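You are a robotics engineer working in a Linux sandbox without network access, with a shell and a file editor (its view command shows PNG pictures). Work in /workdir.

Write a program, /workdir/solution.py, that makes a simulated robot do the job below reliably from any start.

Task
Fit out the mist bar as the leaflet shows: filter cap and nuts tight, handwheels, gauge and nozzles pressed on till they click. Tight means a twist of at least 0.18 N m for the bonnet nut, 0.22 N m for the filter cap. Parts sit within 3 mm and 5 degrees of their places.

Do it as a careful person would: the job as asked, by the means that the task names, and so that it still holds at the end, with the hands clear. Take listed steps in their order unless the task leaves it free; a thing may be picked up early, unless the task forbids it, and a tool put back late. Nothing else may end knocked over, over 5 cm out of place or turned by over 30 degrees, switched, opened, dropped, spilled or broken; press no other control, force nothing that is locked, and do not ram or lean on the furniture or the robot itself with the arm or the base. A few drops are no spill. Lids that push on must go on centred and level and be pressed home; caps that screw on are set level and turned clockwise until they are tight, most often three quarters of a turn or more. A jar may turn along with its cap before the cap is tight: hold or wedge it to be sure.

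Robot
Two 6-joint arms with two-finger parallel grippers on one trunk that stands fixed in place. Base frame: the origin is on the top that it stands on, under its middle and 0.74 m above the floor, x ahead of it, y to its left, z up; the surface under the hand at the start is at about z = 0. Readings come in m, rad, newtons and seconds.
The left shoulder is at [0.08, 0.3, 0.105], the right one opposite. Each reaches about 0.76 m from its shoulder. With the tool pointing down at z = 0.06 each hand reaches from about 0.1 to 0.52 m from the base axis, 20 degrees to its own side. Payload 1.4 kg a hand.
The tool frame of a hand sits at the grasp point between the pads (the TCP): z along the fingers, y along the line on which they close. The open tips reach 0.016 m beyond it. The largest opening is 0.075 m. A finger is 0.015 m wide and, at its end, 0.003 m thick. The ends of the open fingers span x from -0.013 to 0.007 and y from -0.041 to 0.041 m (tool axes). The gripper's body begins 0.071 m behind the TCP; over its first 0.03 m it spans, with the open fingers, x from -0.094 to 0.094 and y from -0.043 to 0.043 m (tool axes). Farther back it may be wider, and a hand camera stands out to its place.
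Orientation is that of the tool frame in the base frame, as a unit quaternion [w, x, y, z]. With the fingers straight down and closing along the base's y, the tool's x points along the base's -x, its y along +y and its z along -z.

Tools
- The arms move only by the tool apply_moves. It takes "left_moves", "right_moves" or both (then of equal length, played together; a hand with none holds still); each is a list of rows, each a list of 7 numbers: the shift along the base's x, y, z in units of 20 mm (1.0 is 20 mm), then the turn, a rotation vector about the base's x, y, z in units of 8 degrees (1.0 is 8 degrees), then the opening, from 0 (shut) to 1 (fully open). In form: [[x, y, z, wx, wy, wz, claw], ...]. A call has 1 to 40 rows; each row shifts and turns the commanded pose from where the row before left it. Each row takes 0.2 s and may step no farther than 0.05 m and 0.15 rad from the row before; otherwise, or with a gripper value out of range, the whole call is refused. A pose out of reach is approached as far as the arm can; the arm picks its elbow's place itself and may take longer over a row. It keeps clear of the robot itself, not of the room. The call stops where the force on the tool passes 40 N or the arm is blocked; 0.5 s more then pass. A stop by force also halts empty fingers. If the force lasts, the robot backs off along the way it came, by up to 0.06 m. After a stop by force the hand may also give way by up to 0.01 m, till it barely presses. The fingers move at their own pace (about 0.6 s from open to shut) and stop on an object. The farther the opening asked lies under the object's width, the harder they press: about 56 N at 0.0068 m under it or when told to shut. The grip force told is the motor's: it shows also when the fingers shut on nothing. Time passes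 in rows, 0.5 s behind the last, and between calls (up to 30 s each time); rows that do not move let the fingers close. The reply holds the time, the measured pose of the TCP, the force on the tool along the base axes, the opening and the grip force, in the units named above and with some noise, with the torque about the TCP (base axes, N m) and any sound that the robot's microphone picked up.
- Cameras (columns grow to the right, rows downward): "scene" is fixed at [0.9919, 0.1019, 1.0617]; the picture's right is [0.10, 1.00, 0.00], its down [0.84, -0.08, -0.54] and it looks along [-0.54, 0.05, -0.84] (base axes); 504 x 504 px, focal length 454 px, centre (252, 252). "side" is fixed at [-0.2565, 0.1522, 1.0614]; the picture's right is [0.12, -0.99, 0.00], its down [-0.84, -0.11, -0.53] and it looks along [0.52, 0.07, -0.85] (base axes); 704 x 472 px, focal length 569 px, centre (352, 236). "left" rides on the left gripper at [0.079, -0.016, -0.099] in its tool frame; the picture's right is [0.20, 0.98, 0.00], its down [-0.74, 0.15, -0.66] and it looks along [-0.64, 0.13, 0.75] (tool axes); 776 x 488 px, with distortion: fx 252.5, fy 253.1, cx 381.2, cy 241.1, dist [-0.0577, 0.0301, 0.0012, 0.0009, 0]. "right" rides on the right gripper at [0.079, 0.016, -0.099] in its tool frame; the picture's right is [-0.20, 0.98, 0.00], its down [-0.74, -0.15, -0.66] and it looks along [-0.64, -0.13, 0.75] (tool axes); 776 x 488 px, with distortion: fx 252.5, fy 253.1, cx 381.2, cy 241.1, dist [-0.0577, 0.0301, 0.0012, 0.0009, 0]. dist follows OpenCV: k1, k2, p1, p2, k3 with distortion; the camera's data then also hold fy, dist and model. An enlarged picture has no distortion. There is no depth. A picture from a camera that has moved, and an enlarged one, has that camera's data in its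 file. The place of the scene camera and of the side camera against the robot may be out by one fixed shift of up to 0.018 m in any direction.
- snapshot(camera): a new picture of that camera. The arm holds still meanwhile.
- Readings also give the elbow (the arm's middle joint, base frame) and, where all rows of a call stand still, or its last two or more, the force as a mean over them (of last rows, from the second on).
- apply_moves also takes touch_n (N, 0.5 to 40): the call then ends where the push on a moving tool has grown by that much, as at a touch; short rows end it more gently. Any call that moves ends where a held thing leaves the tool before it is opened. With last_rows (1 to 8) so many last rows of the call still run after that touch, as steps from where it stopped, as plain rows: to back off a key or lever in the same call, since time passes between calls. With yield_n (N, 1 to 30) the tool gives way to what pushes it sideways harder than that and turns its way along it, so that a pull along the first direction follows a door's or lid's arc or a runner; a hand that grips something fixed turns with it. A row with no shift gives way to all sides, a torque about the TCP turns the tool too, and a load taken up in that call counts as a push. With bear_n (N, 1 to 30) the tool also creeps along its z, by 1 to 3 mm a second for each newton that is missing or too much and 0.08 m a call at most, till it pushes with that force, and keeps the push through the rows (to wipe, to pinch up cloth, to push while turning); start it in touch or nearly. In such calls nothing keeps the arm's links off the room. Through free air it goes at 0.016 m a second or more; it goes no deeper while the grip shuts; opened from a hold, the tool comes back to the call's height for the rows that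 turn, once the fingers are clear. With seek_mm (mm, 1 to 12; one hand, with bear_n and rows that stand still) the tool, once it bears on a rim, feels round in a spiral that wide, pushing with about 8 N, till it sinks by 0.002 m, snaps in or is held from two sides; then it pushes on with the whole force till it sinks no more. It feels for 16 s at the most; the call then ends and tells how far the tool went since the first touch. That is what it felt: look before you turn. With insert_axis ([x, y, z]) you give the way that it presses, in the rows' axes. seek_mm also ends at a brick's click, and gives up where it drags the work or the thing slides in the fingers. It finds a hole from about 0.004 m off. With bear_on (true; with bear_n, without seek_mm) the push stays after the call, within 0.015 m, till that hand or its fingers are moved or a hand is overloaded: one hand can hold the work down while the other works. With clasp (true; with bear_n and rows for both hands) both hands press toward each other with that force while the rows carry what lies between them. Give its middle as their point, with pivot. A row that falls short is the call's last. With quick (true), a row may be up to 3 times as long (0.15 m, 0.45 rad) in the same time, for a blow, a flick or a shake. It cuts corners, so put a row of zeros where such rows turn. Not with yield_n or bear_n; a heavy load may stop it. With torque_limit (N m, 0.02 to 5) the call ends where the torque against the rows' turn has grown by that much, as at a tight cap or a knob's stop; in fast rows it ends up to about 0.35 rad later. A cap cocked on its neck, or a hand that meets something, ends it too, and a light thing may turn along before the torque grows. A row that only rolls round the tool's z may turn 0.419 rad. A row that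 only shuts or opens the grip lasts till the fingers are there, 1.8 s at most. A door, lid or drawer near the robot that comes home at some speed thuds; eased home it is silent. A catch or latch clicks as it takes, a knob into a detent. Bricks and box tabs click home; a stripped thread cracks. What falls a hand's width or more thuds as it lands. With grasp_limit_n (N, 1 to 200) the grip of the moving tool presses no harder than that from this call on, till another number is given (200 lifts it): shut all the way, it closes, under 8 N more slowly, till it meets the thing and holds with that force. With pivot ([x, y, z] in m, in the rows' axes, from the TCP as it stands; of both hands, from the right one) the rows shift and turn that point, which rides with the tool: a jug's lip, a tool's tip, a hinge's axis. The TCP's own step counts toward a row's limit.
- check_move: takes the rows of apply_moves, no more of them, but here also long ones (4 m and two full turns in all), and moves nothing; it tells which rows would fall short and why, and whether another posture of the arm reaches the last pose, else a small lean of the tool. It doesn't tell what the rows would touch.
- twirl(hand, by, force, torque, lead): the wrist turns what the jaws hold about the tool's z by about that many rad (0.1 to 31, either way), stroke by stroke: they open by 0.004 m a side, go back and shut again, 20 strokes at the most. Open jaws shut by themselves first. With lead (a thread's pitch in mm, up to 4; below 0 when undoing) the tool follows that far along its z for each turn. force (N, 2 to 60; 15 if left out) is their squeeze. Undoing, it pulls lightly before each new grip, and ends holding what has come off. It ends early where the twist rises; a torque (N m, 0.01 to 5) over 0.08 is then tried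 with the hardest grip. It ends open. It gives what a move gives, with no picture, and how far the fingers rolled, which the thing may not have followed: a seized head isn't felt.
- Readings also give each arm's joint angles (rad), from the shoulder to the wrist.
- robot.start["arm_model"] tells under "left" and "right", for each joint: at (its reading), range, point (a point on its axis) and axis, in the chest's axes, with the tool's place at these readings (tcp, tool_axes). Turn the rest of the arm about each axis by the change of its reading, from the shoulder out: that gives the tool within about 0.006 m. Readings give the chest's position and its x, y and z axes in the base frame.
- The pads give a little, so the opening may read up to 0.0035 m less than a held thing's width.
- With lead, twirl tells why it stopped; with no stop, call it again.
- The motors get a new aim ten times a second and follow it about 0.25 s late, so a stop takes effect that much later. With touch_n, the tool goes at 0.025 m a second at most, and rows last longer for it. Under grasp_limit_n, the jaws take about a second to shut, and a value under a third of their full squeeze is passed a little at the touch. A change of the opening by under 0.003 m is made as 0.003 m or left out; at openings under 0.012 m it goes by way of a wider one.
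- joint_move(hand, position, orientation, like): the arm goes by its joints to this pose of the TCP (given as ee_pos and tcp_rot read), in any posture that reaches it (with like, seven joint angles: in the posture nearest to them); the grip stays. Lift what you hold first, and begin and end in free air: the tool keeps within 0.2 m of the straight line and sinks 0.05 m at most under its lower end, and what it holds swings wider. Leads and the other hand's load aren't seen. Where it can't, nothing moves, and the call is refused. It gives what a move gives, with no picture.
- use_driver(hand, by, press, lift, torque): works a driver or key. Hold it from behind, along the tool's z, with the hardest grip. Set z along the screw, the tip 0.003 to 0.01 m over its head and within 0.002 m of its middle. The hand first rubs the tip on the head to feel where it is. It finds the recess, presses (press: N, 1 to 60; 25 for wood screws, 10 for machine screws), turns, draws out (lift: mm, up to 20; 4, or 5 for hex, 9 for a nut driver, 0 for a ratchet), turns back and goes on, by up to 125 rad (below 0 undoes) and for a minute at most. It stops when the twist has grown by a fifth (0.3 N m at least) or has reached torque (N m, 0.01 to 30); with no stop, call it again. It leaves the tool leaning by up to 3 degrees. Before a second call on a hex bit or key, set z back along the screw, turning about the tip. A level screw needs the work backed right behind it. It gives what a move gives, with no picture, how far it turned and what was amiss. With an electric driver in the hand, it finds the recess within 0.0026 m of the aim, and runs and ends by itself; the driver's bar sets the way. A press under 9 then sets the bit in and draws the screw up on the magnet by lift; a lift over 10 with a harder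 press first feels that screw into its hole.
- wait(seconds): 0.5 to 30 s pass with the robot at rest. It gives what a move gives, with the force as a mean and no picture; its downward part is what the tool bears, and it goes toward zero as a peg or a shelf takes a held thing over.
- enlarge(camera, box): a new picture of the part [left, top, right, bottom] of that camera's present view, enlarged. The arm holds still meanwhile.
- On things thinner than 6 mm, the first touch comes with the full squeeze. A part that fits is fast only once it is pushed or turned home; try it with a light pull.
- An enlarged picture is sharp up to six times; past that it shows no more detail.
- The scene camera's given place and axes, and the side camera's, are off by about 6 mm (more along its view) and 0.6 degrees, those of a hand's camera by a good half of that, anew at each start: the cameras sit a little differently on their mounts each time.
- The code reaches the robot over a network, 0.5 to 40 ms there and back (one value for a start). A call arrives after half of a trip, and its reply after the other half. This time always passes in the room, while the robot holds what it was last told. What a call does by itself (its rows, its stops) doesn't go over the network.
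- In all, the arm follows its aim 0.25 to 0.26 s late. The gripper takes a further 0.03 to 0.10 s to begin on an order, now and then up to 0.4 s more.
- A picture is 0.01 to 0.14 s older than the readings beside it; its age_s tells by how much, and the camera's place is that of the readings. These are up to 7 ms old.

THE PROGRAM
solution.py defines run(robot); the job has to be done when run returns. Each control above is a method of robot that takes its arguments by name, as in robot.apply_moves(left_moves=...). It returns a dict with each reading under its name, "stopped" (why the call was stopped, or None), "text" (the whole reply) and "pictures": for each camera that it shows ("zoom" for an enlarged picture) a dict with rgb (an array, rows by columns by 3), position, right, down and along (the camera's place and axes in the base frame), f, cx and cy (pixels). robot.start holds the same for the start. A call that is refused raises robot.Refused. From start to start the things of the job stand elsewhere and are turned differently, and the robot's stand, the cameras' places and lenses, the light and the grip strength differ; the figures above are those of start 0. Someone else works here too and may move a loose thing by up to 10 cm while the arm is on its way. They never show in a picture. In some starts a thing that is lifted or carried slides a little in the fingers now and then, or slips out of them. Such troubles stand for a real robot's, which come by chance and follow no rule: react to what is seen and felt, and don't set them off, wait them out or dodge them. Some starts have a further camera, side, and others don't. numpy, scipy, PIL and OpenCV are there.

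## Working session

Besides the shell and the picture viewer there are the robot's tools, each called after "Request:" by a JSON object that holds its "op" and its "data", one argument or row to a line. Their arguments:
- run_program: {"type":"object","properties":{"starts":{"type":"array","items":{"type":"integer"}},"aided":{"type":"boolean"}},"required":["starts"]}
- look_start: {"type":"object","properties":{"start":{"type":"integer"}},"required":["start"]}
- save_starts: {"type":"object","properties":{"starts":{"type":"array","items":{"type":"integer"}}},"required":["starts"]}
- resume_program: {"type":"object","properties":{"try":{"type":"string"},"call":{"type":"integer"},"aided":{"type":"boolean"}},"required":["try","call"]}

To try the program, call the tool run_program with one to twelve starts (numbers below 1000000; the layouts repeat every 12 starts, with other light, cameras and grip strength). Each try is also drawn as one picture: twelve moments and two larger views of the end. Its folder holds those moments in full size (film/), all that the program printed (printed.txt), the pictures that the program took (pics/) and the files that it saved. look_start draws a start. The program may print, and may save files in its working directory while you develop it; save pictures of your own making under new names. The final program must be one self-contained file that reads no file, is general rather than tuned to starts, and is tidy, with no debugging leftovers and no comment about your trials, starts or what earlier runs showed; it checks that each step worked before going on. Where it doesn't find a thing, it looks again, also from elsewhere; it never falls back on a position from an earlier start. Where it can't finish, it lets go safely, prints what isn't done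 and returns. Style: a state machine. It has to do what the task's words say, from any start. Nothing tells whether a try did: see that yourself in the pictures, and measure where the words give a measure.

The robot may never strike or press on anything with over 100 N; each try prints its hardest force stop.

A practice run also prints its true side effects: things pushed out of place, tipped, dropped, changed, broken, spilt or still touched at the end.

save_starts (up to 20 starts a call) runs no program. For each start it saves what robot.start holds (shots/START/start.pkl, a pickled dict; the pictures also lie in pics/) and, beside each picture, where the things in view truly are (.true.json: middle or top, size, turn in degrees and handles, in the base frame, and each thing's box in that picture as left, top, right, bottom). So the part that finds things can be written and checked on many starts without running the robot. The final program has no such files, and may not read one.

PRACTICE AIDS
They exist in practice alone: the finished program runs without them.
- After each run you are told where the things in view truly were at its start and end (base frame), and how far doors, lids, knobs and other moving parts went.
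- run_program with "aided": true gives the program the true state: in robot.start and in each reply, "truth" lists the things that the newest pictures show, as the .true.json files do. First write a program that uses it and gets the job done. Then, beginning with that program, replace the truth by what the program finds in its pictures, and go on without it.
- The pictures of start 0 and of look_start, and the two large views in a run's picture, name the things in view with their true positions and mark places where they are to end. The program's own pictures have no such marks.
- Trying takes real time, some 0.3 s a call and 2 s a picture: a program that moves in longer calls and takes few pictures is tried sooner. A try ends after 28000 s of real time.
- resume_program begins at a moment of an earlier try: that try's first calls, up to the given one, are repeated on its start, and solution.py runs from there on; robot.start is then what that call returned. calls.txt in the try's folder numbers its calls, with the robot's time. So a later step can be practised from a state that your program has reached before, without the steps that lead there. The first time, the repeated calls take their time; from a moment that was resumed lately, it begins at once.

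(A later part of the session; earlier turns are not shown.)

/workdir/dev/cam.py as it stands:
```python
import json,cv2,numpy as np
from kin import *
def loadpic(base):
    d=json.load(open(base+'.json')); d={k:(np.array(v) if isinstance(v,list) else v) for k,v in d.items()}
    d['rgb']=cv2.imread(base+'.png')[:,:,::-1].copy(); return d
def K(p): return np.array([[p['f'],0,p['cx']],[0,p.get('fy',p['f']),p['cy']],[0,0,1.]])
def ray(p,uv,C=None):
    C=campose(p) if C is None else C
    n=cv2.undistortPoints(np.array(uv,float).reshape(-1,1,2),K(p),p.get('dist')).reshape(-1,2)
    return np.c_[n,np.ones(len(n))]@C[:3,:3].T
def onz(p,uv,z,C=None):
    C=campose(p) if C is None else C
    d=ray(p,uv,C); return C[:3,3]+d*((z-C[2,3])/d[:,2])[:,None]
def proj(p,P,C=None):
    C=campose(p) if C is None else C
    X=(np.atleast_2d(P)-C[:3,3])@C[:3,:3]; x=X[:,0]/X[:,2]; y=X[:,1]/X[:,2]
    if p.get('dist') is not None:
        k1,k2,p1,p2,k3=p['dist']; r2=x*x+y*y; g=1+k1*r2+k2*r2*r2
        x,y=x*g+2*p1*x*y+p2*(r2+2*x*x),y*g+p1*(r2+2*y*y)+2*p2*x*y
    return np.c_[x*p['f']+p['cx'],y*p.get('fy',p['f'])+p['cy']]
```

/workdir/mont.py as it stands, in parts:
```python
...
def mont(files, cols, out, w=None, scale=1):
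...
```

```bash
cd /workdir; cat src/g_arm.py dev/lib.py dev/exp2.py dev/t10.py dev/barmodel.py mont.py; cat solution.py
```

```text
# ---------------------------------------------------------------- arms

OPEN = 0.075
STIFFNESS = np.array([80.0, 80, 80, 10, 10, 10])
FRICTION = np.array([6, 14, 14, 14, 14, 12]) * MM
PLAY = np.array([3.5, 1, 0.4, 1, 1, 1.6]) * MM


class Calibration:
    """A Kalman filter for the place of the bar, each arm's joint offsets and each hand camera's mount."""

    def __init__(self):
        self.state = np.zeros(27)
        arm = [0.01, 0.01, 0.02, 0.03, 0.03, 0.06] + [0.005] * 3 + [0.006] * 3
        self.doubt = np.diag(np.r_[0.03, 0.03, 0.1, arm, arm] ** 2)

    @staticmethod
    def span(side):
        return np.arange(12) + (3 if side == "left" else 15)

    def bar(self, state=None):
        x, y, yaw = (self.state if state is None else state)[:3]
        return frame(rot_z(yaw), (x, y, 0))

    def slopes(self, seen):
        """How a pose, given as a function of the state, moves with the state."""
        now = seen(self.state)
        return np.array([step_between(now, seen(self.state + step)) for step in np.eye(27) * 1e-6]).T / 1e-6

    def learn(self, slopes, noise, fit):
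        softening = np.linalg.inv(np.eye(6) + fit.knowledge @ noise)
        self.doubt = np.linalg.inv(np.linalg.inv(self.doubt) + slopes.T @ softening @ fit.knowledge @ slopes)
        self.doubt = (self.doubt + self.doubt.T) / 2
        self.state = self.state + self.doubt @ slopes.T @ softening @ fit.evidence


class Arm:
    """One arm. Poses and joint angles are the true ones as far as the calibration knows them; the aim that is
    sent to the motors leads them by each joint's friction and play."""

    def __init__(self, robot, side, calibration):
        self.robot, self.side, self.calibration = robot, side, calibration
        self.lens = robot.start["pictures"][side]
        self.read, self.play, self.local = None, np.zeros(6), np.zeros(6)
        self.friction = np.array([FRICTION, FRICTION])
        self.take(robot.start)
        self.aim, self.opening = self.read.copy(), OPEN
        self.mount = inverse(tool_pose(side, self.read)) @ picture_pose(self.lens)
        self.held = None

    def take(self, reply):
        """Keeps the readings of a reply."""
        side, sign = self.side, -SIDES[self.side]
        q = reply[side + "_joint angles"]
        rough = np.array([sign * q[0], q[1], q[3], q[4], sign * (q[5] - math.pi / 2), sign * q[6]])
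        read = solve_joints(side, frame(tool_pose(side, rough)[:3, :3], reply[side + "_ee_pos"]))[0]
        read = read if np.abs(read - rough).max() < 0.01 else rough
        if self.read is not None:
            self.play = np.clip(self.play - (read - self.read), -PLAY, PLAY)
        self.read, self.gap = read, reply[side + "_finger_gap"]
        self.wrench = np.r_[reply[side + "_contact_force"], reply[side + "_torque"]]
        self.reply = reply

    def bias(self):
        return self.calibration.state[self.calibration.span(self.side)[:6]] + self.local

    @property
    def joints(self):
        return self.read + self.play + self.bias()

    @property
    def pose(self):
        return tool_pose(self.side, self.joints)

    def camera_in_tool(self, state=None):
        state = self.calibration.state if state is None else state
        return stepped(self.mount, state[self.calibration.span(self.side)[6:]])

    def camera(self, reading, state=None):
        state = self.calibration.state if state is None else state
        return tool_pose(self.side, reading + state[self.calibration.span(self.side)[:6]]) @ self.camera_in_tool(state)

    def send(self, aims, opening=None, **options):
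        """Plays aims (joint angles as read) as rows. Tells whether all of them were played."""
        self.opening = self.opening if opening is None else float(np.clip(opening, 0, OPEN))
        rows, last = [], self.aim
        for aim in aims:
            span = step_between(*tool_pose(self.side, np.array([last, aim])))
            count = 1 + int(max(norm(span[:3]) / 0.042, norm(span[3:]) / 0.13, np.abs(aim - last).max() / 0.2))
            poses = tool_pose(self.side, np.linspace(last, aim, count + 1))
            rows += [np.r_[step_between(a, b) / np.repeat([0.02, 8 * DEG], 3), self.opening / OPEN].tolist()
                     for a, b in zip(poses, poses[1:])]
            last = aim
        self.aim, self.sounds = last, ""
        for first in range(0, len(rows), 40):
            reply = self.robot.apply_moves(**{self.side + "_moves": rows[first:first + 40]}, **options)
            self.take(reply)
            self.sounds += " ".join(str(value) for key, value in reply.items() if "sound" in key or "heard" in key)
            if reply["stopped"] or "out of reach" in reply["text"]:
                self.aim = self.read - jacobian(self.side, self.read).T @ self.wrench / STIFFNESS
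                return False
        return True

    def follow(self, path, pace=0.04, rest=1, load=0.0, learn=True, **options):
        """Goes through joint angles, at most `pace` metres a row, easing in and out."""
        path = np.r_[[self.joints], np.atleast_2d(path)]
        moves = np.diff(path, axis=0)
        travel = np.linalg.norm(np.diff(tool_pose(self.side, path)[:, :3, 3], axis=0), axis=1)
        along = np.r_[0, np.cumsum(np.maximum(travel, np.linalg.norm(moves * [0.3, 0.3, 0.3, 0.3, 0.3, 0.3], axis=1)) + 1e-9)]
        count = math.ceil(along[-1] / pace) + 2 * (along[-1] > pace)
        steps = np.minimum(np.minimum(np.arange(count) + 1, count - np.arange(count)), 3)
        goals = np.array([np.interp(np.cumsum(steps) / steps.sum() * along[-1], along, angles) for angles in path.T]).T
        aims, last, way, lead = [], path[0], np.zeros(6), np.zeros(6)
        before, lead = self.read, self.play * -1
        for goal in goals:
            moved = np.abs(goal - last) > 0.4 * MM
            way, last = np.where(moved, np.sign(goal - last), way), np.where(moved, goal, last)
            lead = np.where(moved, way * (PLAY + np.where(way > 0, *self.friction)), lead)
            aims.append(goal - self.bias() + lead + load)
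        played = self.send(aims + aims[-1:] * rest, **options)
        if played and learn:
            slid = (way * (self.read - before) > 1.5 * MM) & (way != 0)
            lag = np.clip(way * (self.aim - load - self.read), -0.5 * FRICTION, 3 * FRICTION)
            for row, sign in zip(self.friction, (1, -1)):
                row += np.where(slid & (way == sign), 0.7 * (lag - row), 0)
                row += np.where(~slid & (way == sign), 0.7 * np.clip(way * (path[-1] - self.joints), 0, 4 * MM), 0)
        return played

    def line_to(self, pose, about=None):
        """The joint angles along a straight line to a pose of the tool."""
        start = self.pose
        span = step_between(start, pose)
        count = 1 + int(max(norm(span[:3]) / 0.004, norm(span[3:]) / 0.04))
        return solve_joints(self.side, np.array([stepped(start, span * (i + 1) / count) for i in range(count)]))[0]

    def miss(self, pose):
        span = step_between(self.pose, pose)
        return max(norm(span[:3]), 0.06 * norm(span[3:]))

    def go(self, pose, pace=0.015, within=None, **options):
        """Goes straight to a pose and, if asked, corrects till it is within that distance of it."""
        played = self.follow(self.line_to(pose), pace, **options)
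        for _ in range(4):
            if not played or within is None or self.miss(pose) < within:
                break
            played = self.follow(self.line_to(pose), pace)
        return played

    def grip(self, opening, **options):
        """Works the fingers while the arm stands still."""
        self.send([self.aim] * 3, opening, **options)

    def look(self, points=None, margin=0.01):
        """A picture from the hand, enlarged on some points if any are given."""
        height, width = self.lens["rgb"].shape[:2]
        reading = self.read + self.play
        pose = self.camera(reading + self.local)
        low, high = np.zeros(2), np.array([width, height], float)
        if points is not None:
            local = carry(inverse(pose), np.atleast_2d(points))
            depth = np.maximum(local[:, 2:], 0.03)
            slope = np.clip(local[:, :2] / depth, -1.5, 1.5)
            square = (slope ** 2).sum(1, keepdims=True)
            k1, k2 = self.lens["dist"][:2]
            pixels = slope * (1 + k1 * square + k2 * square ** 2) * self.lens["f"] + [self.lens["cx"], self.lens["cy"]]
            rim = margin / depth * self.lens["f"]
            first, last = (pixels - rim).min(0), (pixels + rim).max(0)
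            half = high / 2 * np.clip(((last - first) / high).max(), 1 / 6, 1)
            middle = np.clip((first + last) / 2, half, high - half)
            low, high = np.maximum(middle - half, 0), np.minimum(middle + half, high)
        reply = self.robot.enlarge(camera=self.side, box=[*map(float, low), *map(float, high)])
        view = View(reply["pictures"]["zoom"], pose)
        view.arm, view.reading, view.gap = self, reading, self.gap
        return view


def picture_pose(picture):
    axes = np.c_[picture["right"], picture["down"], picture["along"]]
    return frame(Rotation.from_matrix(axes).as_matrix(), picture["position"])
import glob,sys,pickle,os
sys.path[:0]=['/workdir/dev','/workdir']
for _f in sorted(glob.glob('/workdir/src/*.py')): exec(compile(open(_f).read(),_f,'exec'))
np.set_printoptions(precision=4,suppress=True,linewidth=170)
from lib import *
import exp,kin,time
from exp import X,keep,zoom_at,camT
def which(robot):
    d=[norm(np.r_[robot.start['left_ee_pos'],robot.start['right_ee_pos']]-np.r_[s['left_ee_pos'],s['right_ee_pos']]) for s in (pickle.load(open(f'/workdir/shots/{i}/start.pkl','rb')) for i in range(12))]
    return int(np.argmin(d))
def setup(robot):
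    s=which(robot); B=pickle.load(open('/workdir/dev/bars.pkl','rb'))[s][0][2]; h='left' if s in (0,1,2,7,9) else 'right'
    truth={}
    for f in glob.glob(f'/workdir/shots/{s}/pics/*.true.json'):
        import json
        for t in json.load(open(f))['things']: truth[tuple(t['centre'])]=t
    obs=[Obstacle(B@frame(None,(.08,.29,.04)),(.30,.16,.04)),Obstacle(B@frame(None,(.08,.31,.12)),(.30,.15,.04)),Obstacle(B@frame(None,(.08,.33,.24)),(.30,.14,.08)),
         Obstacle(B@frame(None,(.035,.027,.032)),(.22,.07,.034)),Obstacle(B@frame(None,(-.135,0,.045)),(.035,.045)),Obstacle(frame(None,(0,0,.5)),(.06,.6)),
         Obstacle(frame(None,(.1,-.36*SIDES[h],.3)),(.2,.14,.3)),Obstacle(B@frame(None,(.38,.07,0)),(.15,.12,.025)),Obstacle(B@frame(None,(-.31,.11,0)),(.12,.08,.035))]
    obs+=[Obstacle(frame(None,(*t['centre'][:2],0)),(.042 if 'nozzle' in t['name'] else t['size'][0]/2,t['foot_top_z'][1])) for t in truth.values()]
    return s,B,h,list(truth.values()),obs
def free(h,q,obs,low=.07,m=.012):
    b=arm_balls(h,np.atleast_2d(q),hand_balls(h,.075)); return (clearance(b,obs)>m)&(height_over_table(b[:,:176])>low)
def pathfree(h,a,b,obs,**k): return free(h,np.linspace(a,b,25),obs,**k).all()
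def goq(x,h,b,hold=1,**k):
    a=solve_joints(h,x.cmd[h])[0]; n=1
    while True:
        Ms=tool_pose(h,np.linspace(a,b,n+1)); ds=np.array([step_between(Ms[i],Ms[i+1]) for i in range(n)])
        if np.linalg.norm(ds[:,:3],axis=1).max()<0.045 and np.linalg.norm(ds[:,3:],axis=1).max()<0.14: break
        n+=1
    return x.rows(h,list(Ms[1:])+[Ms[-1]]*hold,**k)
def cur(x,h): return solve_joints(h,x.cmd[h])[0]
def park(x):
    for h in SIDES: goq(x,h,np.array([0,-.5,1.9,1.3,0,0]),0)
def route(x,h,q,obs,rng,**k):
    a=cur(x,h)
    if pathfree(h,a,q,obs,**k): goq(x,h,q); return True
    for _ in range(150):
        v=a+(q-a)*rng.uniform()+rng.normal(size=6)*.15-[0,rng.uniform(0,.6),0,0,0,0]
        if (v>LOWEST).all() and (v<HIGHEST).all() and pathfree(h,a,v,obs,**k) and pathfree(h,v,q,obs,**k): goq(x,h,v,0); goq(x,h,q); return True
    return False
def looking(h,mount,P,dist,elev,az,spin):
    d=np.array([math.cos(elev)*math.cos(az),math.cos(elev)*math.sin(az),-math.sin(elev)]); R=turn_onto(UP,d)@rot_z(spin)
    return solve_joints(h,frame(R,P-d*dist)@inverse(mount))
from barmodel import *
O=pickle.load(open('id8.pkl','rb')); P,_=pickle.load(open('bar2.pkl','rb')); P['fnr']=20.6; S=bar(P)
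def calibrated(run,s):
    h,x,mount,_=O[s]; B=frame(rot_z(x[2]),(x[0],x[1],0)); E={e['file']:e for e in loadrun(f'/workdir/runs/{run}_start{s}')}
    for e in E.values():
        if e['cam']==h:
            q=solve_joints(h,e['view'].pose@inverse(mount))[0]; lag=solve_joints(h,e['cmd'][h])[0]-q; q=q+x[3:9]-np.sign(lag)*[.0035,.001,.0004,.001,.001,.0016]
            e['view'].pose=inverse(B)@tool_pose(h,q)@stepped(mount,x[9:15]); e['G']=[Body(grip(.075),inverse(B)@tool_pose(h,q))]
    return E,B
if __name__=='__main__':
    E,B=calibrated('009',3)
    for k in range(5):
        e=E[f'sv_right_{k}']; f=Fit(e['view'],Body(S,np.eye(4)),e['G'],doubt_of(.003,.005),.004); print(k,f.match,step_between(np.eye(4),f.pose)*1e3)
        if f.match>.5: e['view'].pose=inverse(f.pose)@e['view'].pose
    def tri(obs):
        A=np.zeros((3,3));b=np.zeros(3)
        for k,uv in obs:
            v=E[f'sv_right_{k}']['view']; d=v.rays(np.array(uv,float))[0]; M=np.eye(3)-np.outer(d,d); A+=M; b+=M@v.pose[:3,3]
        return np.linalg.solve(A,b)
    c=[tri(o) for o in ([(4,(383.5,87)),(2,(435,264.7)),(1,(389.4,124.7))],[(4,(577.6,94)),(2,(328,309)),(1,(218.8,141))],[(4,(378.8,267)),(2,(373,60)),(3,(401,148))],[(2,(204.7,127)),(3,(578.8,122.4))])]
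    print(np.array(c),norm(c[0]-c[2]),norm(c[0]-c[1]),norm(c[3]-c[2]))
    out=[]
    for k,z in ((4,0.0),(3,.02),(1,.02),(0,.02)):
        v=E[f'sv_right_{k}']['view']; xx,yy=np.meshgrid(np.arange(-.5,.55,.0011),np.arange(.38,-.1,-.0011)); uv=v.project(np.c_[xx.ravel(),yy.ravel(),np.full(xx.size,z)])[0].reshape(*xx.shape,2)
        im=cv2.remap(v.rgb[:,:,::-1],uv.astype(np.float32),None,cv2.INTER_CUBIC).clip(0,255).astype(np.uint8)
        for x in np.arange(-.5,.55,.05):
            cv2.putText(im,'%d'%round(x*100),(int((x+.5)/.0011)-8,12),0,.4,(0,0,255))
            for y in np.arange(-.1,.38,.05): cv2.circle(im,(int((x+.5)/.0011),int((.38-y)/.0011)),1,(255,0,255),-1); cv2.putText(im,'%d'%round(y*100),(0,int((.38-y)/.0011)+4),0,.4,(0,0,255))
        out.append(im)
    mont(out,2,'/workdir/v/m.png')
import sys,pickle,glob; sys.path.insert(0,'/workdir/dev')
from lib import *
import kin
sys.path.insert(0,'/workdir')
from mont import mont
np.set_printoptions(precision=4,suppress=True,linewidth=170)
BP=dict(pitch=70,gx=-60,fx=-120,sy=57,pz=8,px0=-155,px1=245,py0=-40,py1=78,vr=17,vz=42,nr=12.5,nz=56,vb=8.5,sr=11,sz=34,cr=10,cz=48,cb=5,
        gr=11,gz=36,gcr=10,gcz=50,gb=5,pr=11,ph=22,br=7,bh=20,fr=26,fz=60,fnr=19,fnz=80,fb=15,pe=235)
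def bar(P):
    g=type('P',(),P); S=[block((g.px0,g.px1),(g.py0,g.py1),(0,g.pz),'plate'),rod(g.pr,(g.fx,0,g.ph),(g.pe,0,g.ph),'grey')]
    def neck(r,z,nr,nz,b,d,at): return Lathe([(0,g.pz,'grey'),(r,g.pz),(r,z-.6),(r-.6,z),(nr,z),(nr,nz-.6),(nr-.6,nz),(b+1.2,nz),(b,nz-1.2,'bore'),(b,nz-d),(0,nz-d)],at)
    def sock(r,z,cr,cz,b,c,at): return Lathe([(0,g.pz,'grey'),(r,g.pz),(r,z),(cr,z,c),(cr,cz-.6),(cr-.6,cz),(b+1.4,cz),(b,cz-1.4,c+' bore'),(b,cz-14),(0,cz-14)],at)
    S+=[neck(g.fr,g.fz,g.fnr,g.fnz,g.fb,45,at_mm(g.fx,0)),sock(g.gr,g.gz,g.gcr,g.gcz,g.gb,'brass',at_mm(g.gx,0))]
    for i,c in enumerate(('blue','orange','orange','blue')):
        x=i*g.pitch; S+=[neck(g.vr,g.vz,g.nr,g.nz,g.vb,20,at_mm(x,0)),sock(g.sr,g.sz,g.cr,g.cz,g.cb,c,at_mm(x,g.sy)),rod(g.br,(x,10,g.bh),(x,g.sy,g.bh),'grey')]
    return S
def grip(gap,paint='unknown'):
    S=[]
    for s in (1,-1):
        g=gap/2*1e3
        S.append(Hull([(x,s*(g+y),z) for x,y,z in [(10,-2,19),(-10,-2,19),(10,5,19),(-10,5,19),(12,-2,-62),(12,33,-62),(-75,-2,-58),(-75,33,-58)]],paint))
    S.append(block((-97,12),(-75,75),(-95,-56),paint)); return S
def overlay(view,outs,scale=1):
    im=view.rgb[:,:,::-1].astype(np.uint8).copy()
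    if scale!=1: im=cv2.resize(im,None,fx=scale,fy=scale,interpolation=cv2.INTER_CUBIC)
    for o in outs:
        good=np.ones(len(o.pixels),bool) if not hasattr(o,'good') else o.good
        for p,g in zip(o.pixels,good): cv2.circle(im,tuple(int(v) for v in ((p+.5)*scale-.5)*8),8,(0,255,255) if g else (255,0,255),-1,cv2.LINE_AA,3)
    return im
def undist(p):
    if p.get('dist') is None: return p
    Km=np.array([[p['f'],0,p['cx']-.5],[0,p['fy'],p['cy']-.5],[0,0,1]]); K2=Km.copy(); K2[1,1]=p['f']
    q=dict(p); q['rgb']=cv2.undistort(p['rgb'],Km,np.array(p['dist']),None,K2); return q
def loadrun(d):
    out=[]
    for e in pickle.load(open(d+'/log.pkl','rb')):
        if 'file' in e:
            (c,p),=e['pics'].items(); p=dict(p); p['rgb']=cv2.imread(f"{d}/{e['file']}.png")[:,:,::-1].copy(); e['pic']=undist(p); e['cam']=e['args']['camera']
            e['view']=View(e['pic'],kin.campose(p)); out.append(e)
    return out
def refine(P,keys,build,items,reach,prior=3.0):
    """items: list of [view,pose,others,group]; one pose per group. Joint Gauss-Newton step on shape params and poses."""
    groups=sorted({it[3] for it in items}); nk=len(keys); A=[];b=[];W=[]
    S0=build(P); Sd=[build({**P,k:P[k]+0.01}) for k in keys]
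    for v,M,others,g in items:
        o=Outline(v,Body(S0,M),others,4.0)
        if len(o.index)<10: continue
        sc=v.f/np.median(v.project(o.points)[1]); off,clear=o.search(v,max(2,reach*MM*sc))
        J=np.zeros((len(off),nk+6*len(groups))); eye=v.pose[:3,3]
        for k in range(nk):
            pts=contours_of(Body(Sd[k],M),eye)[0]
            if len(pts)!=len(contours_of(Body(S0,M),eye)[0]): continue
            dp=pts[o.index]-o.points; dp[np.linalg.norm(dp,axis=1)>1e-4]=0
            J[:,k]=((v.project(o.points+dp)[0]-o.pixels)*o.across).sum(1)/0.01
        gi=nk+6*groups.index(g)
        for k in range(6):
            s=np.zeros(6); s[k]=1e-5; J[:,gi+k]=((v.project(carry(stepped(M,s)@inverse(M),o.points))[0]-o.pixels)*o.across).sum(1)/1e-5
        A.append(J);b.append(off);W.append(clear*o.weight)
    A=np.concatenate(A);b=np.concatenate(b);W=np.concatenate(W); x=np.zeros(A.shape[1])
    pr=np.r_[np.full(nk,1/prior**2),np.tile([1/.005**2]*3+[1/.02**2]*3,len(groups))]
    for sp in (3,2,1.5,1,1,0.7,0.7):
        w=W/(1+((b-A@x)/sp)**2)**1.5; H=A.T@(A*w[:,None])+np.diag(pr); x=np.linalg.solve(H,A.T@(w*b))
    for k,d in zip(keys,x): P[k]=round(float(P[k]+d),3)
    for it in items: it[1]=stepped(it[1],x[nk+6*groups.index(it[3]):][:6])
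    r=b-A@x; print('inliers %.2f med %.2f'%((W*(abs(r)<1)).sum()/len(W),np.median(abs(r[W>.5]))))
    return dict(zip(keys,np.sqrt(np.diag(np.linalg.inv(H)))[:nk].round(2).tolist()))
def show(items,S,out,cols=2,scale=1):
    ims=[]
    for v,M,others,g in items:
        o=Outline(v,Body(S,M),others,7.0); off,clear=o.search(v,3); o.good=(clear>.3)&(abs(off)<1.2); ims.append(overlay(v,[o],scale))
    mont(ims,cols,out)
import sys, cv2, numpy as np
def mont(files, cols, out, w=None, scale=1):
    ims=[cv2.imread(f) if isinstance(f,str) else f for f in files]
    ims=[cv2.resize(i,None,fx=scale,fy=scale,interpolation=cv2.INTER_AREA if scale<1 else cv2.INTER_CUBIC) for i in ims]
    H=max(i.shape[0] for i in ims); W=max(i.shape[1] for i in ims)
    rows=(len(ims)+cols-1)//cols
    M=np.zeros((rows*H,cols*W,3),np.uint8)
    for k,i in enumerate(ims):
        r,c=divmod(k,cols); M[r*H:r*H+i.shape[0],c*W:c*W+i.shape[1]]=i
    cv2.imwrite(out,M)
if __name__=='__main__':
    mont(sys.argv[4:],int(sys.argv[2]),sys.argv[1],scale=float(sys.argv[3]))
import sys; sys.path.insert(0,'/workdir/dev')
from lib import *
import kin,time
def run(robot):
    cal=Calibration(); A=Arm(robot,'left',cal); log=[]
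    def rec(tag): log.append((tag,A.reply['time_s'],A.aim.copy(),A.read.copy(),A.wrench.copy()))
    T=kin.tool((.36,.35,.1),0,.3); A.follow([solve_joints('left',T)[0]],rest=3); q=A.read.copy(); A.send([q]*3); rec('c')
    sc=np.array([.6,1,1,1,1,1])
    for d in list(np.arange(2,41,2))+list(np.arange(38,-41,-2)): A.send([q+d*1e-3*sc]); rec('ramp')
    for k in range(4): A.take(robot.wait(seconds=2)); rec('wait')
    for n in (1,3,8,20):
        for s in (1,-1):
            A.send(np.linspace(A.aim,q+s*.05,n+1)[1:]); rec(f'mv{n}'); A.send([A.aim]); rec('more'); A.send([A.aim]*4); rec('more')
    r=robot.check_move(left_moves=[[0,0,1,0,0,0,1]]); print(r['text'][:700])
    P=tool_pose('left',q); x,y,z,w=Rotation.from_matrix(P[:3,:3]).as_quat()
    A.take(robot.joint_move(hand='left',position=P[:3,3].tolist(),orientation=[w,x,y,z])); A.aim=q.copy(); rec('jm'); print(A.reply['text'][:200])
    for s in (1,-1): A.send(np.linspace(A.aim,q+s*.05,9)[1:]); A.send([A.aim]); rec('after')
    pickle.dump(log,open('log.pkl','wb'))
```

View /workdir/start0/pics/000_scene.png

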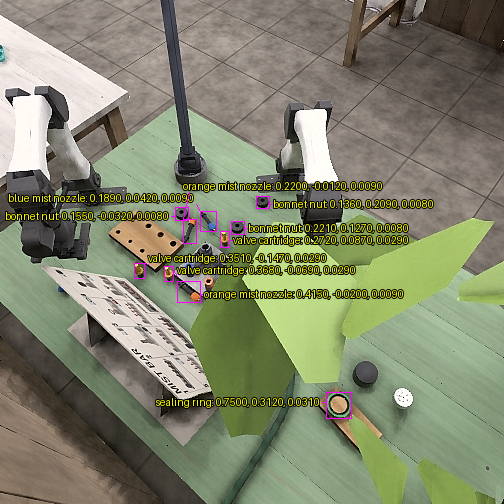

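```bash
cd /workdir; ls runs runs/009_start3 shots/0 shots/0/pics; cat dev/kin.py dev/exp.py; cat shots/0/pics/000_scene.true.json | head -c 1500
```

```text
runs:
002_start0
003_start0
004_start0
005_start0
006_start0
007_start0
008_start0
008_start3
008_start8
009_start0
009_start3
010_start3
011_start3

runs/009_start3:
b00.png
b01.png
b02.png
b03.png
b04.png
b05.png
b06.png
b07.png
calls.txt
film
film.png
log.pkl
p_handwheel_0.png
p_handwheel_1.png
p_handwheel_2.png
p_nozzle_0.png
p_nozzle_1.png
p_nozzle_2.png
p_nut_0.png
p_nut_1.png
p_nut_2.png
p_ring_0.png
p_ring_1.png
p_ring_2.png
p_screen_0.png
p_screen_1.png
p_screen_2.png
pics
printed.txt
solution.py
sv_left_0.png
sv_left_1.png
sv_left_2.png
sv_left_3.png
sv_left_4.png
sv_right_0.png
sv_right_1.png
sv_right_2.png
sv_right_3.png
sv_right_4.png

shots/0:
pics
start.pkl

shots/0/pics:
000_left.json
000_left.png
000_left.true.json
000_right.json
000_right.png
000_right.true.json
000_scene.json
000_scene.png
000_scene.true.json
000_side.json
000_side.png
000_side.true.json
import numpy as np
from scipy.spatial.transform import Rotation as Rot
SIDE={'left':1.0,'right':-1.0}
def Rx(a): c,s=np.cos(a),np.sin(a); return np.array([[1,0,0],[0,c,-s],[0,s,c]])
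def Ry(a): c,s=np.cos(a),np.sin(a); return np.array([[c,0,s],[0,1,0],[-s,0,c]])
def Rz(a): c,s=np.cos(a),np.sin(a); return np.array([[c,-s,0],[s,c,0],[0,0,1]])
def T(R=None,p=(0,0,0)):
    M=np.eye(4); M[:3,3]=p
    if R is not None: M[:3,:3]=R
    return M
def inv(M): return T(M[:3,:3].T,-M[:3,:3].T@M[:3,3])
def canon(hand,q):
    s=SIDE[hand]
    return np.array([-s*q[0],q[1],q[3],q[4],-s*(q[5]-np.pi/2),-s*q[6]])
def limits(hand):
    lo=np.array([-2.583,-1.536,0.035,-1.536,-1.536,-2.059]); hi=np.array([3.019,2.059,3.054,1.536,1.536,2.059])
    if hand=='left': lo[0],hi[0]=-3.019,2.583
    return lo,hi
D5=0.0741; TCP=np.array([0.044,0,0.1661])
def frames(hand,a):
    F=[T(Rz(a[0]),(0.06,0.3*SIDE[hand],0.105))]
    F.append(F[-1]@T(Ry(a[1]),(0.02,0,0)))
    F.append(F[-1]@T(Ry(a[2]),(0,0,0.264)))
    F.append(F[-1]@T(Ry(a[3]),(-0.06,0,0.245)))
    F.append(F[-1]@T(Rx(a[4]),(0,0,D5)))
    F.append(F[-1]@T(Rz(a[5])))
    F.append(F[-1]@T(None,TCP))
    return F
def fk(hand,a): return frames(hand,a)[-1]
def ik(hand,M):
    R=M[:3,:3]; w=M[:3,3]-R@TCP-np.array([0.06,0.3*SIDE[hand],0.105])
    a1=np.arctan2(w[1],w[0]); Q=Rz(-a1)@R
    a5=np.arcsin(np.clip(-Q[1,2],-1,1)); p=np.arctan2(Q[0,2],Q[2,2])%(2*np.pi); a6=np.arctan2(Q[1,0],Q[1,1])
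    r=np.hypot(w[0],w[1])-0.02-D5*np.sin(p); z=w[2]-D5*np.cos(p)
    L1,L2=0.264,np.hypot(0.06,0.245); c=(r*r+z*z-L1*L1-L2*L2)/(2*L1*L2)
    if abs(c)>1: return None
    e=np.arccos(c); q2=np.arctan2(r,z)-np.arctan2(L2*np.sin(e),L1+L2*np.cos(e)); q3=e+np.arctan2(0.06,0.245)
    a=np.array([a1,q2,q3,p-q2-q3,a5,a6]); lo,hi=limits(hand)
    return a if np.all(a>=lo) and np.all(a<=hi) else None
def pose(r,hand):
    w,x,y,z=r[hand+'_tcp_rot']
    return T(Rot.from_quat([x,y,z,w]).as_matrix(),r[hand+'_ee_pos'])
def diff(A,B):
    return np.r_[B[:3,3]-A[:3,3],Rot.from_matrix(B[:3,:3]@A[:3,:3].T).as_rotvec()]
def tool(p,yaw,tilt=0,az=None):
    R=Rz(yaw)@Ry(np.pi)
    if az is None: az=yaw
    return T(Rz(az)@Ry(-tilt)@Rz(-az)@R,p)
def campose(pic): return T(np.c_[pic['right'],pic['down'],pic['along']],pic['position'])
import sys,pickle,time; sys.path.insert(0,'/workdir/dev')
from kin import *
np.set_printoptions(precision=4,suppress=True,linewidth=170)
class X:
    def __init__(s,robot):
        s.robot=robot; s.r=dict(robot.start); s.cmd={h:pose(s.r,h) for h in SIDE}; s.open={h:1.0 for h in SIDE}; s.log=[]; s.n=0
    def call(s,name,**k):
        r=getattr(s.robot,name)(**k); s.n+=1
        if 'time_s' in r: s.r=r
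        s.log.append(dict(n=s.n,name=name,args=k,cmd={h:s.cmd[h].copy() for h in SIDE},r={a:b for a,b in s.r.items() if a not in('pictures','truth')},truth=r.get('truth'),
            pics={c:{a:b for a,b in v.items() if a!='rgb'} for c,v in r.get('pictures',{}).items()}))
        return r
    def rows(s,h,Ms,op=None,**k):
        rows=[]; A=s.cmd[h]
        if op is not None: s.open[h]=op
        for B in Ms:
            d=diff(A,B); rows.append(list(map(float,np.r_[d[:3]/0.02,d[3:]/np.radians(8),s.open[h]]))); A=B
        s.cmd[h]=A
        for i in range(0,len(rows),40): r=s.call('apply_moves',**{h+'_moves':rows[i:i+40]},**k)
        return r
    def line(s,h,B,step=0.03,rstep=0.12,hold=0,**k):
        A=s.cmd[h]; d=diff(A,B); n=int(max(1,np.ceil(np.linalg.norm(d[:3])/step),np.ceil(np.linalg.norm(d[3:])/rstep)))
        Ms=[T(Rot.from_rotvec(d[3:]*t).as_matrix()@A[:3,:3],A[:3,3]+d[:3]*t) for t in np.arange(1,n+1)/n]
        return s.rows(h,Ms+[B]*hold,**k)
    def jline(s,h,B,hold=0,**k):
        a=ik(h,s.cmd[h]); b=ik(h,B); assert a is not None and b is not None,(a,b)
        n=1
        while True:
            Ms=[fk(h,a+(b-a)*t) for t in np.arange(0,n+1)/n]; ds=np.array([diff(Ms[i],Ms[i+1]) for i in range(n)])
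            if np.linalg.norm(ds[:,:3],axis=1).max()<0.04 and np.linalg.norm(ds[:,3:],axis=1).max()<0.14: break
            n+=1
        return s.rows(h,Ms[1:]+[B]*hold,**k)
    def show(s,h,tag=''):
        d=diff(s.cmd[h],pose(s.r,h)); a=ik(h,s.cmd[h])
        print(s.n,tag,'t=%.1f'%s.r['time_s'],'err mm',np.round(d[:3]*1e3,1),'deg',np.round(np.degrees(d[3:]),1),'dq',None if a is None else np.round((canon(h,s.r[h+'_joint angles'])-a)*1e3),'F',s.r[h+'_contact_force'],s.r[h+'_torque'],s.r[h+'_finger_gap'],s.r['stopped'] or '',[k+':'+str(v) for k,v in s.r.items() if 'reach' in k] or '')
    def snap(s,c): return s.call('snapshot',camera=c)['pictures'][c]
    def zoom(s,c,box): return s.call('enlarge',camera=c,box=[float(b) for b in box])['pictures']['zoom']
    def save(s): pickle.dump(s.log,open('log.pkl','wb'))
import cv2
from cam import proj
def keep(x,pic,name):
    cv2.imwrite(name+'.png',pic['rgb'][:,:,::-1]); x.log[-1]['file']=name
def camT(x,h): return inv(pose(x.robot.start,h))@campose(x.robot.start['pictures'][h])
def zoom_at(x,h,P,rad,name):
    p0=x.robot.start['pictures'][h]
    C=pose(x.r,h)@camT(x,h) if h in SIDE else campose(p0)
    uv=proj(p0,P,C)[0]; d=((np.array(P)-C[:3,3])@C[:3,:3])[2]; H,W=p0['rgb'].shape[:2]
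    s=min(H/2,rad/d*p0['f']); w=s*W/H
    u=np.clip(uv[0],w,W-w); v=np.clip(uv[1],s,H-s)
    keep(x,x.zoom(h,[u-w,v-s,u+w,v+s]),name)
{"time_s": 0.0, "things": [{"name": "valve cartridge", "centre": [0.51, 0.036, 0.029], "size": [0.023, 0.023, 0.058], "yaw": -9.0, "tilt": 0, "foot_top_z": [0.0, 0.058]}, {"name": "valve cartridge", "centre": [0.272, 0.087, 0.029], "size": [0.023, 0.023, 0.058], "yaw": 44.0, "tilt": 0, "foot_top_z": [0.0, 0.058], "box": [220, 231, 229, 247]}, {"name": "valve cartridge", "centre": [0.351, -0.147, 0.029], "size": [0.023, 0.023, 0.058], "yaw": -65.0, "tilt": 0, "foot_top_z": [0.0, 0.058], "box": [134, 263, 144, 278]}, {"name": "valve cartridge", "centre": [0.368, -0.069, 0.029], "size": [0.023, 0.023, 0.058], "yaw": 32.0, "tilt": 0, "foot_top_z": [0.0, 0.058], "box": [164, 266, 173, 281]}, {"name": "filter screen", "centre": [0.367, 0.513, 0.031], "size": [0.031, 0.031, 0.062], "yaw": -134.0, "tilt": 0, "foot_top_z": [0.0, 0.062]}, {"name": "sealing ring", "centre": [0.75, 0.312, 0.031], "size": [0.055, 0.055, 0.006], "yaw": -146.0, "tilt": 0, "foot_top_z": [0.028, 0.034], "box": [326, 392, 351, 418]}, {"name": "bonnet nut", "centre": [0.292, 0.164, 0.008], "size": [0.036, 0.036, 0.016], "yaw": -31.0, "tilt": 0, "foot_top_z": [0.0, 0.016]}, {"name": "red handwheel", "centre": [0.285, 0.283, 0.008], "size": [0.038, 0.038, 0.015], "yaw": 165.0, "tilt": 0, "foot_top_z": [0.0, 0.015]}, {"name": "blue mist nozzle", "centre": [0.189, 0.042, 0.009], "size": [0.02, 0.02, 0.08], "yaw": 128.0, "tilt": 88, "foot_top_z": [-0.005, 0.022], "box": [200, 211, 216, 231]}, {"name": "bonnet nut", 
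```

```bash
cd /workdir; rm -f v/m.png; python mont.py v/m.png 2 1 runs/009_start3/sv_right_{0,1,2,3,4}.png runs/009_start3/sv_left_1.png
```

```text
(no output)
```

View /workdir/v/m.png

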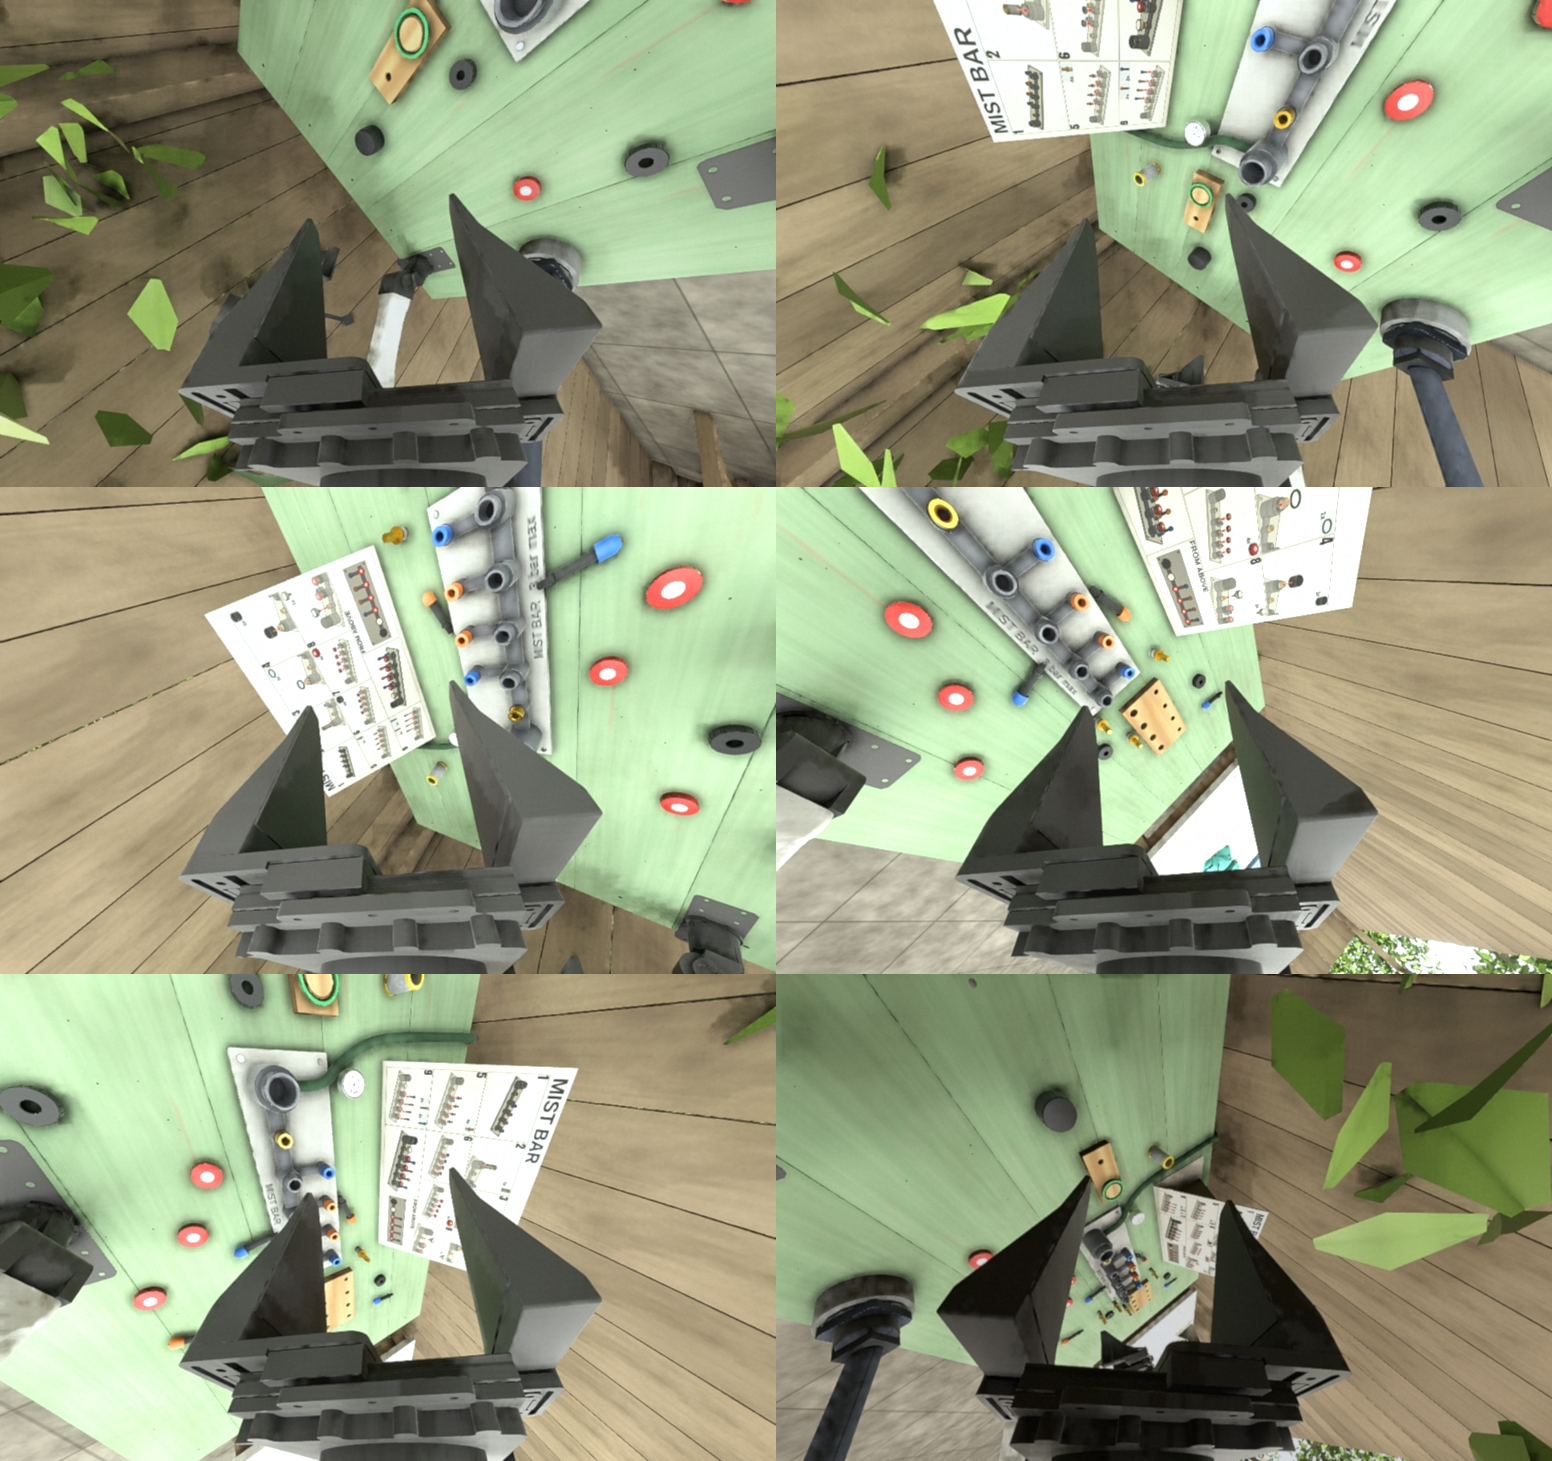

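```bash
cd /workdir
cat > dev/t15.py <<'E'
from barmodel import *
import json
# colours of things in start pictures, after table normalisation
ims=[]
for s in range(12):
    st=pickle.load(open(f'/workdir/shots/{s}/start.pkl','rb'))
    h='left' if s in (0,1,2,7,9) else 'right'
    p=st['pictures'][h]; rgb=p['rgb'].astype(float)
    g=(rgb[...,1]>rgb[...,0]*1.05)&(rgb[...,1]>rgb[...,2]*1.05)&(rgb[...,2]>.6*rgb[...,1])&(rgb[...,1]>70)
    t=np.median(rgb[g],0); print(s,t,(t/t[1]).round(2),g.mean().round(2),np.percentile(rgb[g][:,1],[5,25,75,95]))
    ims.append(p['rgb'][:330,:,::-1])
mont(ims,3,'/workdir/v/m.png',scale=.7)
E
rm -f v/m.png; cd dev; python t15.py
```

```text
0 [133. 166. 143.] [0.8  1.   0.86] 0.44 [127. 158. 175. 190.]
1 [134. 164. 134.] [0.82 1.   0.82] 0.26 [ 98. 147. 175. 185.]
2 [133. 159. 124.] [0.84 1.   0.78] 0.43 [112. 151. 167. 175.]
3 [153. 183. 141.] [0.84 1.   0.77] 0.29 [ 95. 165. 204. 222.]
4 [142. 165. 134.] [0.86 1.   0.81] 0.54 [134. 154. 175. 182.]
5 [131. 156. 128.] [0.84 1.   0.82] 0.39 [106. 141. 164. 171.]
6 [132. 154. 120.] [0.86 1.   0.78] 0.27 [ 94. 139. 168. 176.]
7 [130. 148. 113.] [0.88 1.   0.76] 0.39 [107. 141. 155. 161.]
8 [162. 181. 133.] [0.9  1.   0.73] 0.28 [110. 161. 203. 222.]
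9 [144. 166. 132.] [0.87 1.   0.8 ] 0.42 [123. 157. 175. 183.]
10 [141. 163. 130.] [0.87 1.   0.8 ] 0.44 [115. 149. 170. 178.]
11 [171. 187. 145.] [0.91 1.   0.78] 0.34 [152. 177. 195. 206.]
```

View /workdir/v/m.png

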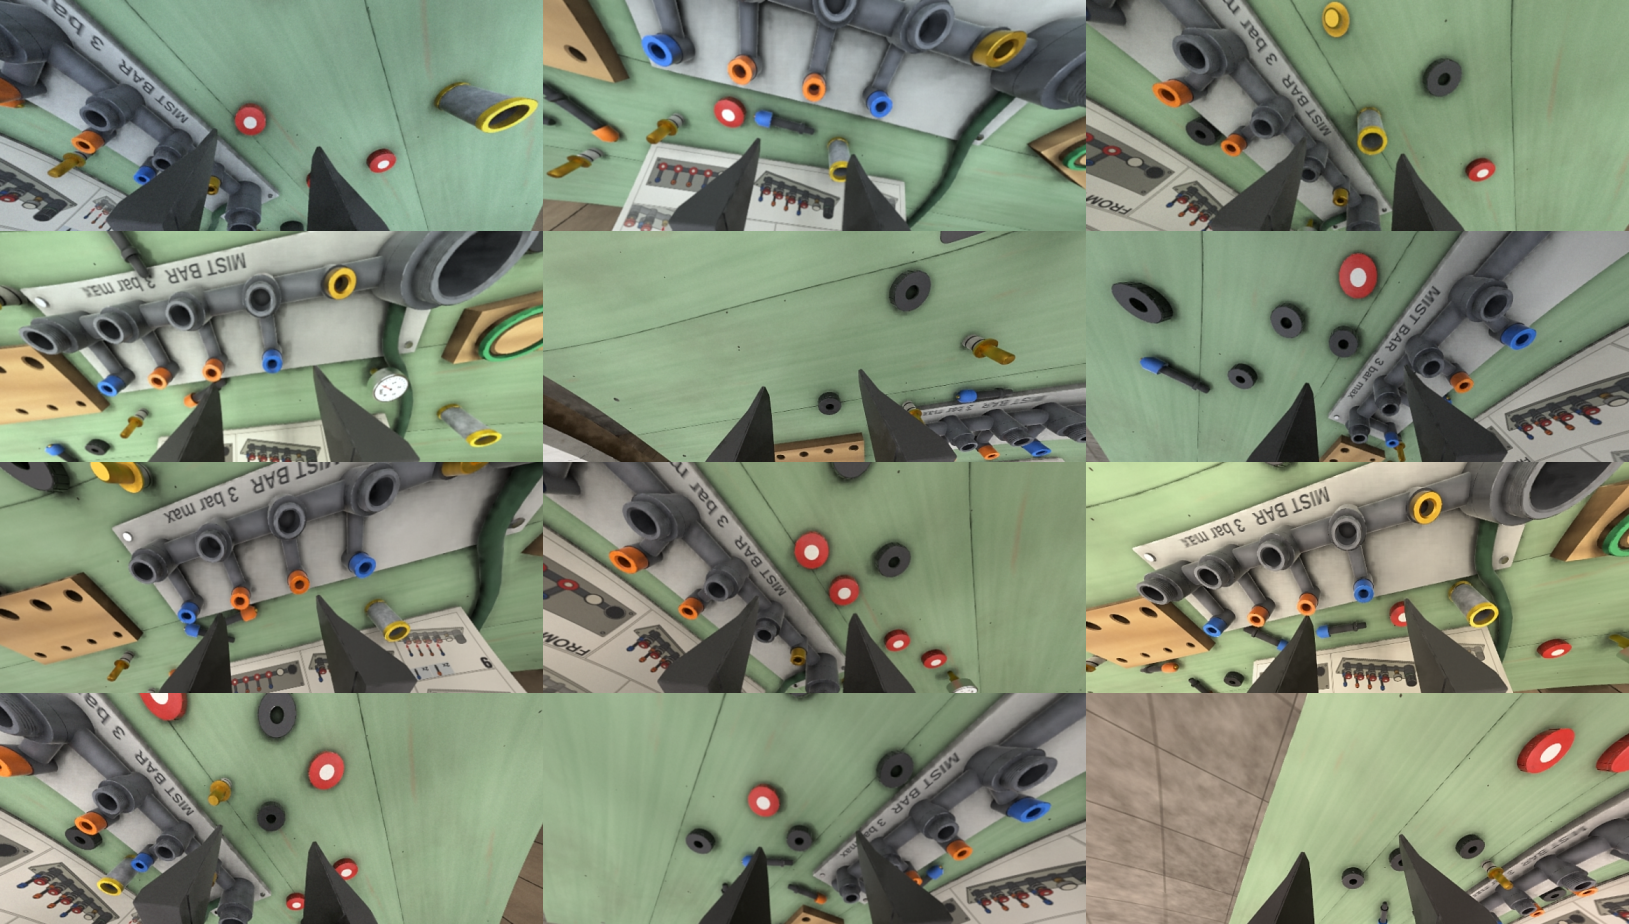

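```bash
cd /workdir; cat > dev/t16.py <<'E'
from barmodel import *
HUES=("table","dark","grey","white","red","orange","yellow","wood","green","blue")
def hues_of(rgb):
    r,g,b=np.moveaxis(rgb,-1,0)
    table=(g>1.05*r)&(g>1.05*b)&(b>.6*g)&(g>70)
    tone=np.median(rgb[table],0) if table.mean()>.04 else np.array([143,168,134.])
    h,s,v=np.moveaxis(cv2.cvtColor((rgb*(np.array([152,180,143])/tone)).astype(np.float32),cv2.COLOR_RGB2HSV),-1,0)
    rules=[((h>105)&(h<175)&(s>.36)&(v>40),8),((h>72)&(h<160)&(s>.1)&(v>60),0),((h>200)&(h<245)&(s>.42)&(v>70),9),(((h>340)|(h<11))&(s>.35)&(v>60),4),
      ((h<32)&(s>.55)&(v>60),5),((h<72)&(s>.55)&(v>50),6),((h<50)&(s>.25)&(v>70),7),((h<72)&(s>.3)&(v>70),6),(v<105,1),(v<185,2)]
    return np.select([a for a,_ in rules],[k for _,k in rules],3)
PAL=np.array([(120,200,120),(0,0,0),(128,128,128),(255,255,255),(255,0,0),(255,128,0),(255,255,0),(160,110,60),(0,110,60),(0,60,255)],np.uint8)
if __name__=='__main__':
    ims=[]
    for f in ['shots/1/pics/000_left.png','shots/8/pics/000_right.png','runs/009_start3/sv_right_3.png','runs/009_start3/sv_right_4.png']:
        im=cv2.imread('/workdir/'+f)[:400]; ims+=[im,PAL[hues_of(im[:,:,::-1].astype(np.float32))][:,:,::-1].copy()]
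    mont(ims,2,'/workdir/v/m.png')
E
rm -f v/m.png; cd dev; python t16.py
```

```text
(no output)
```

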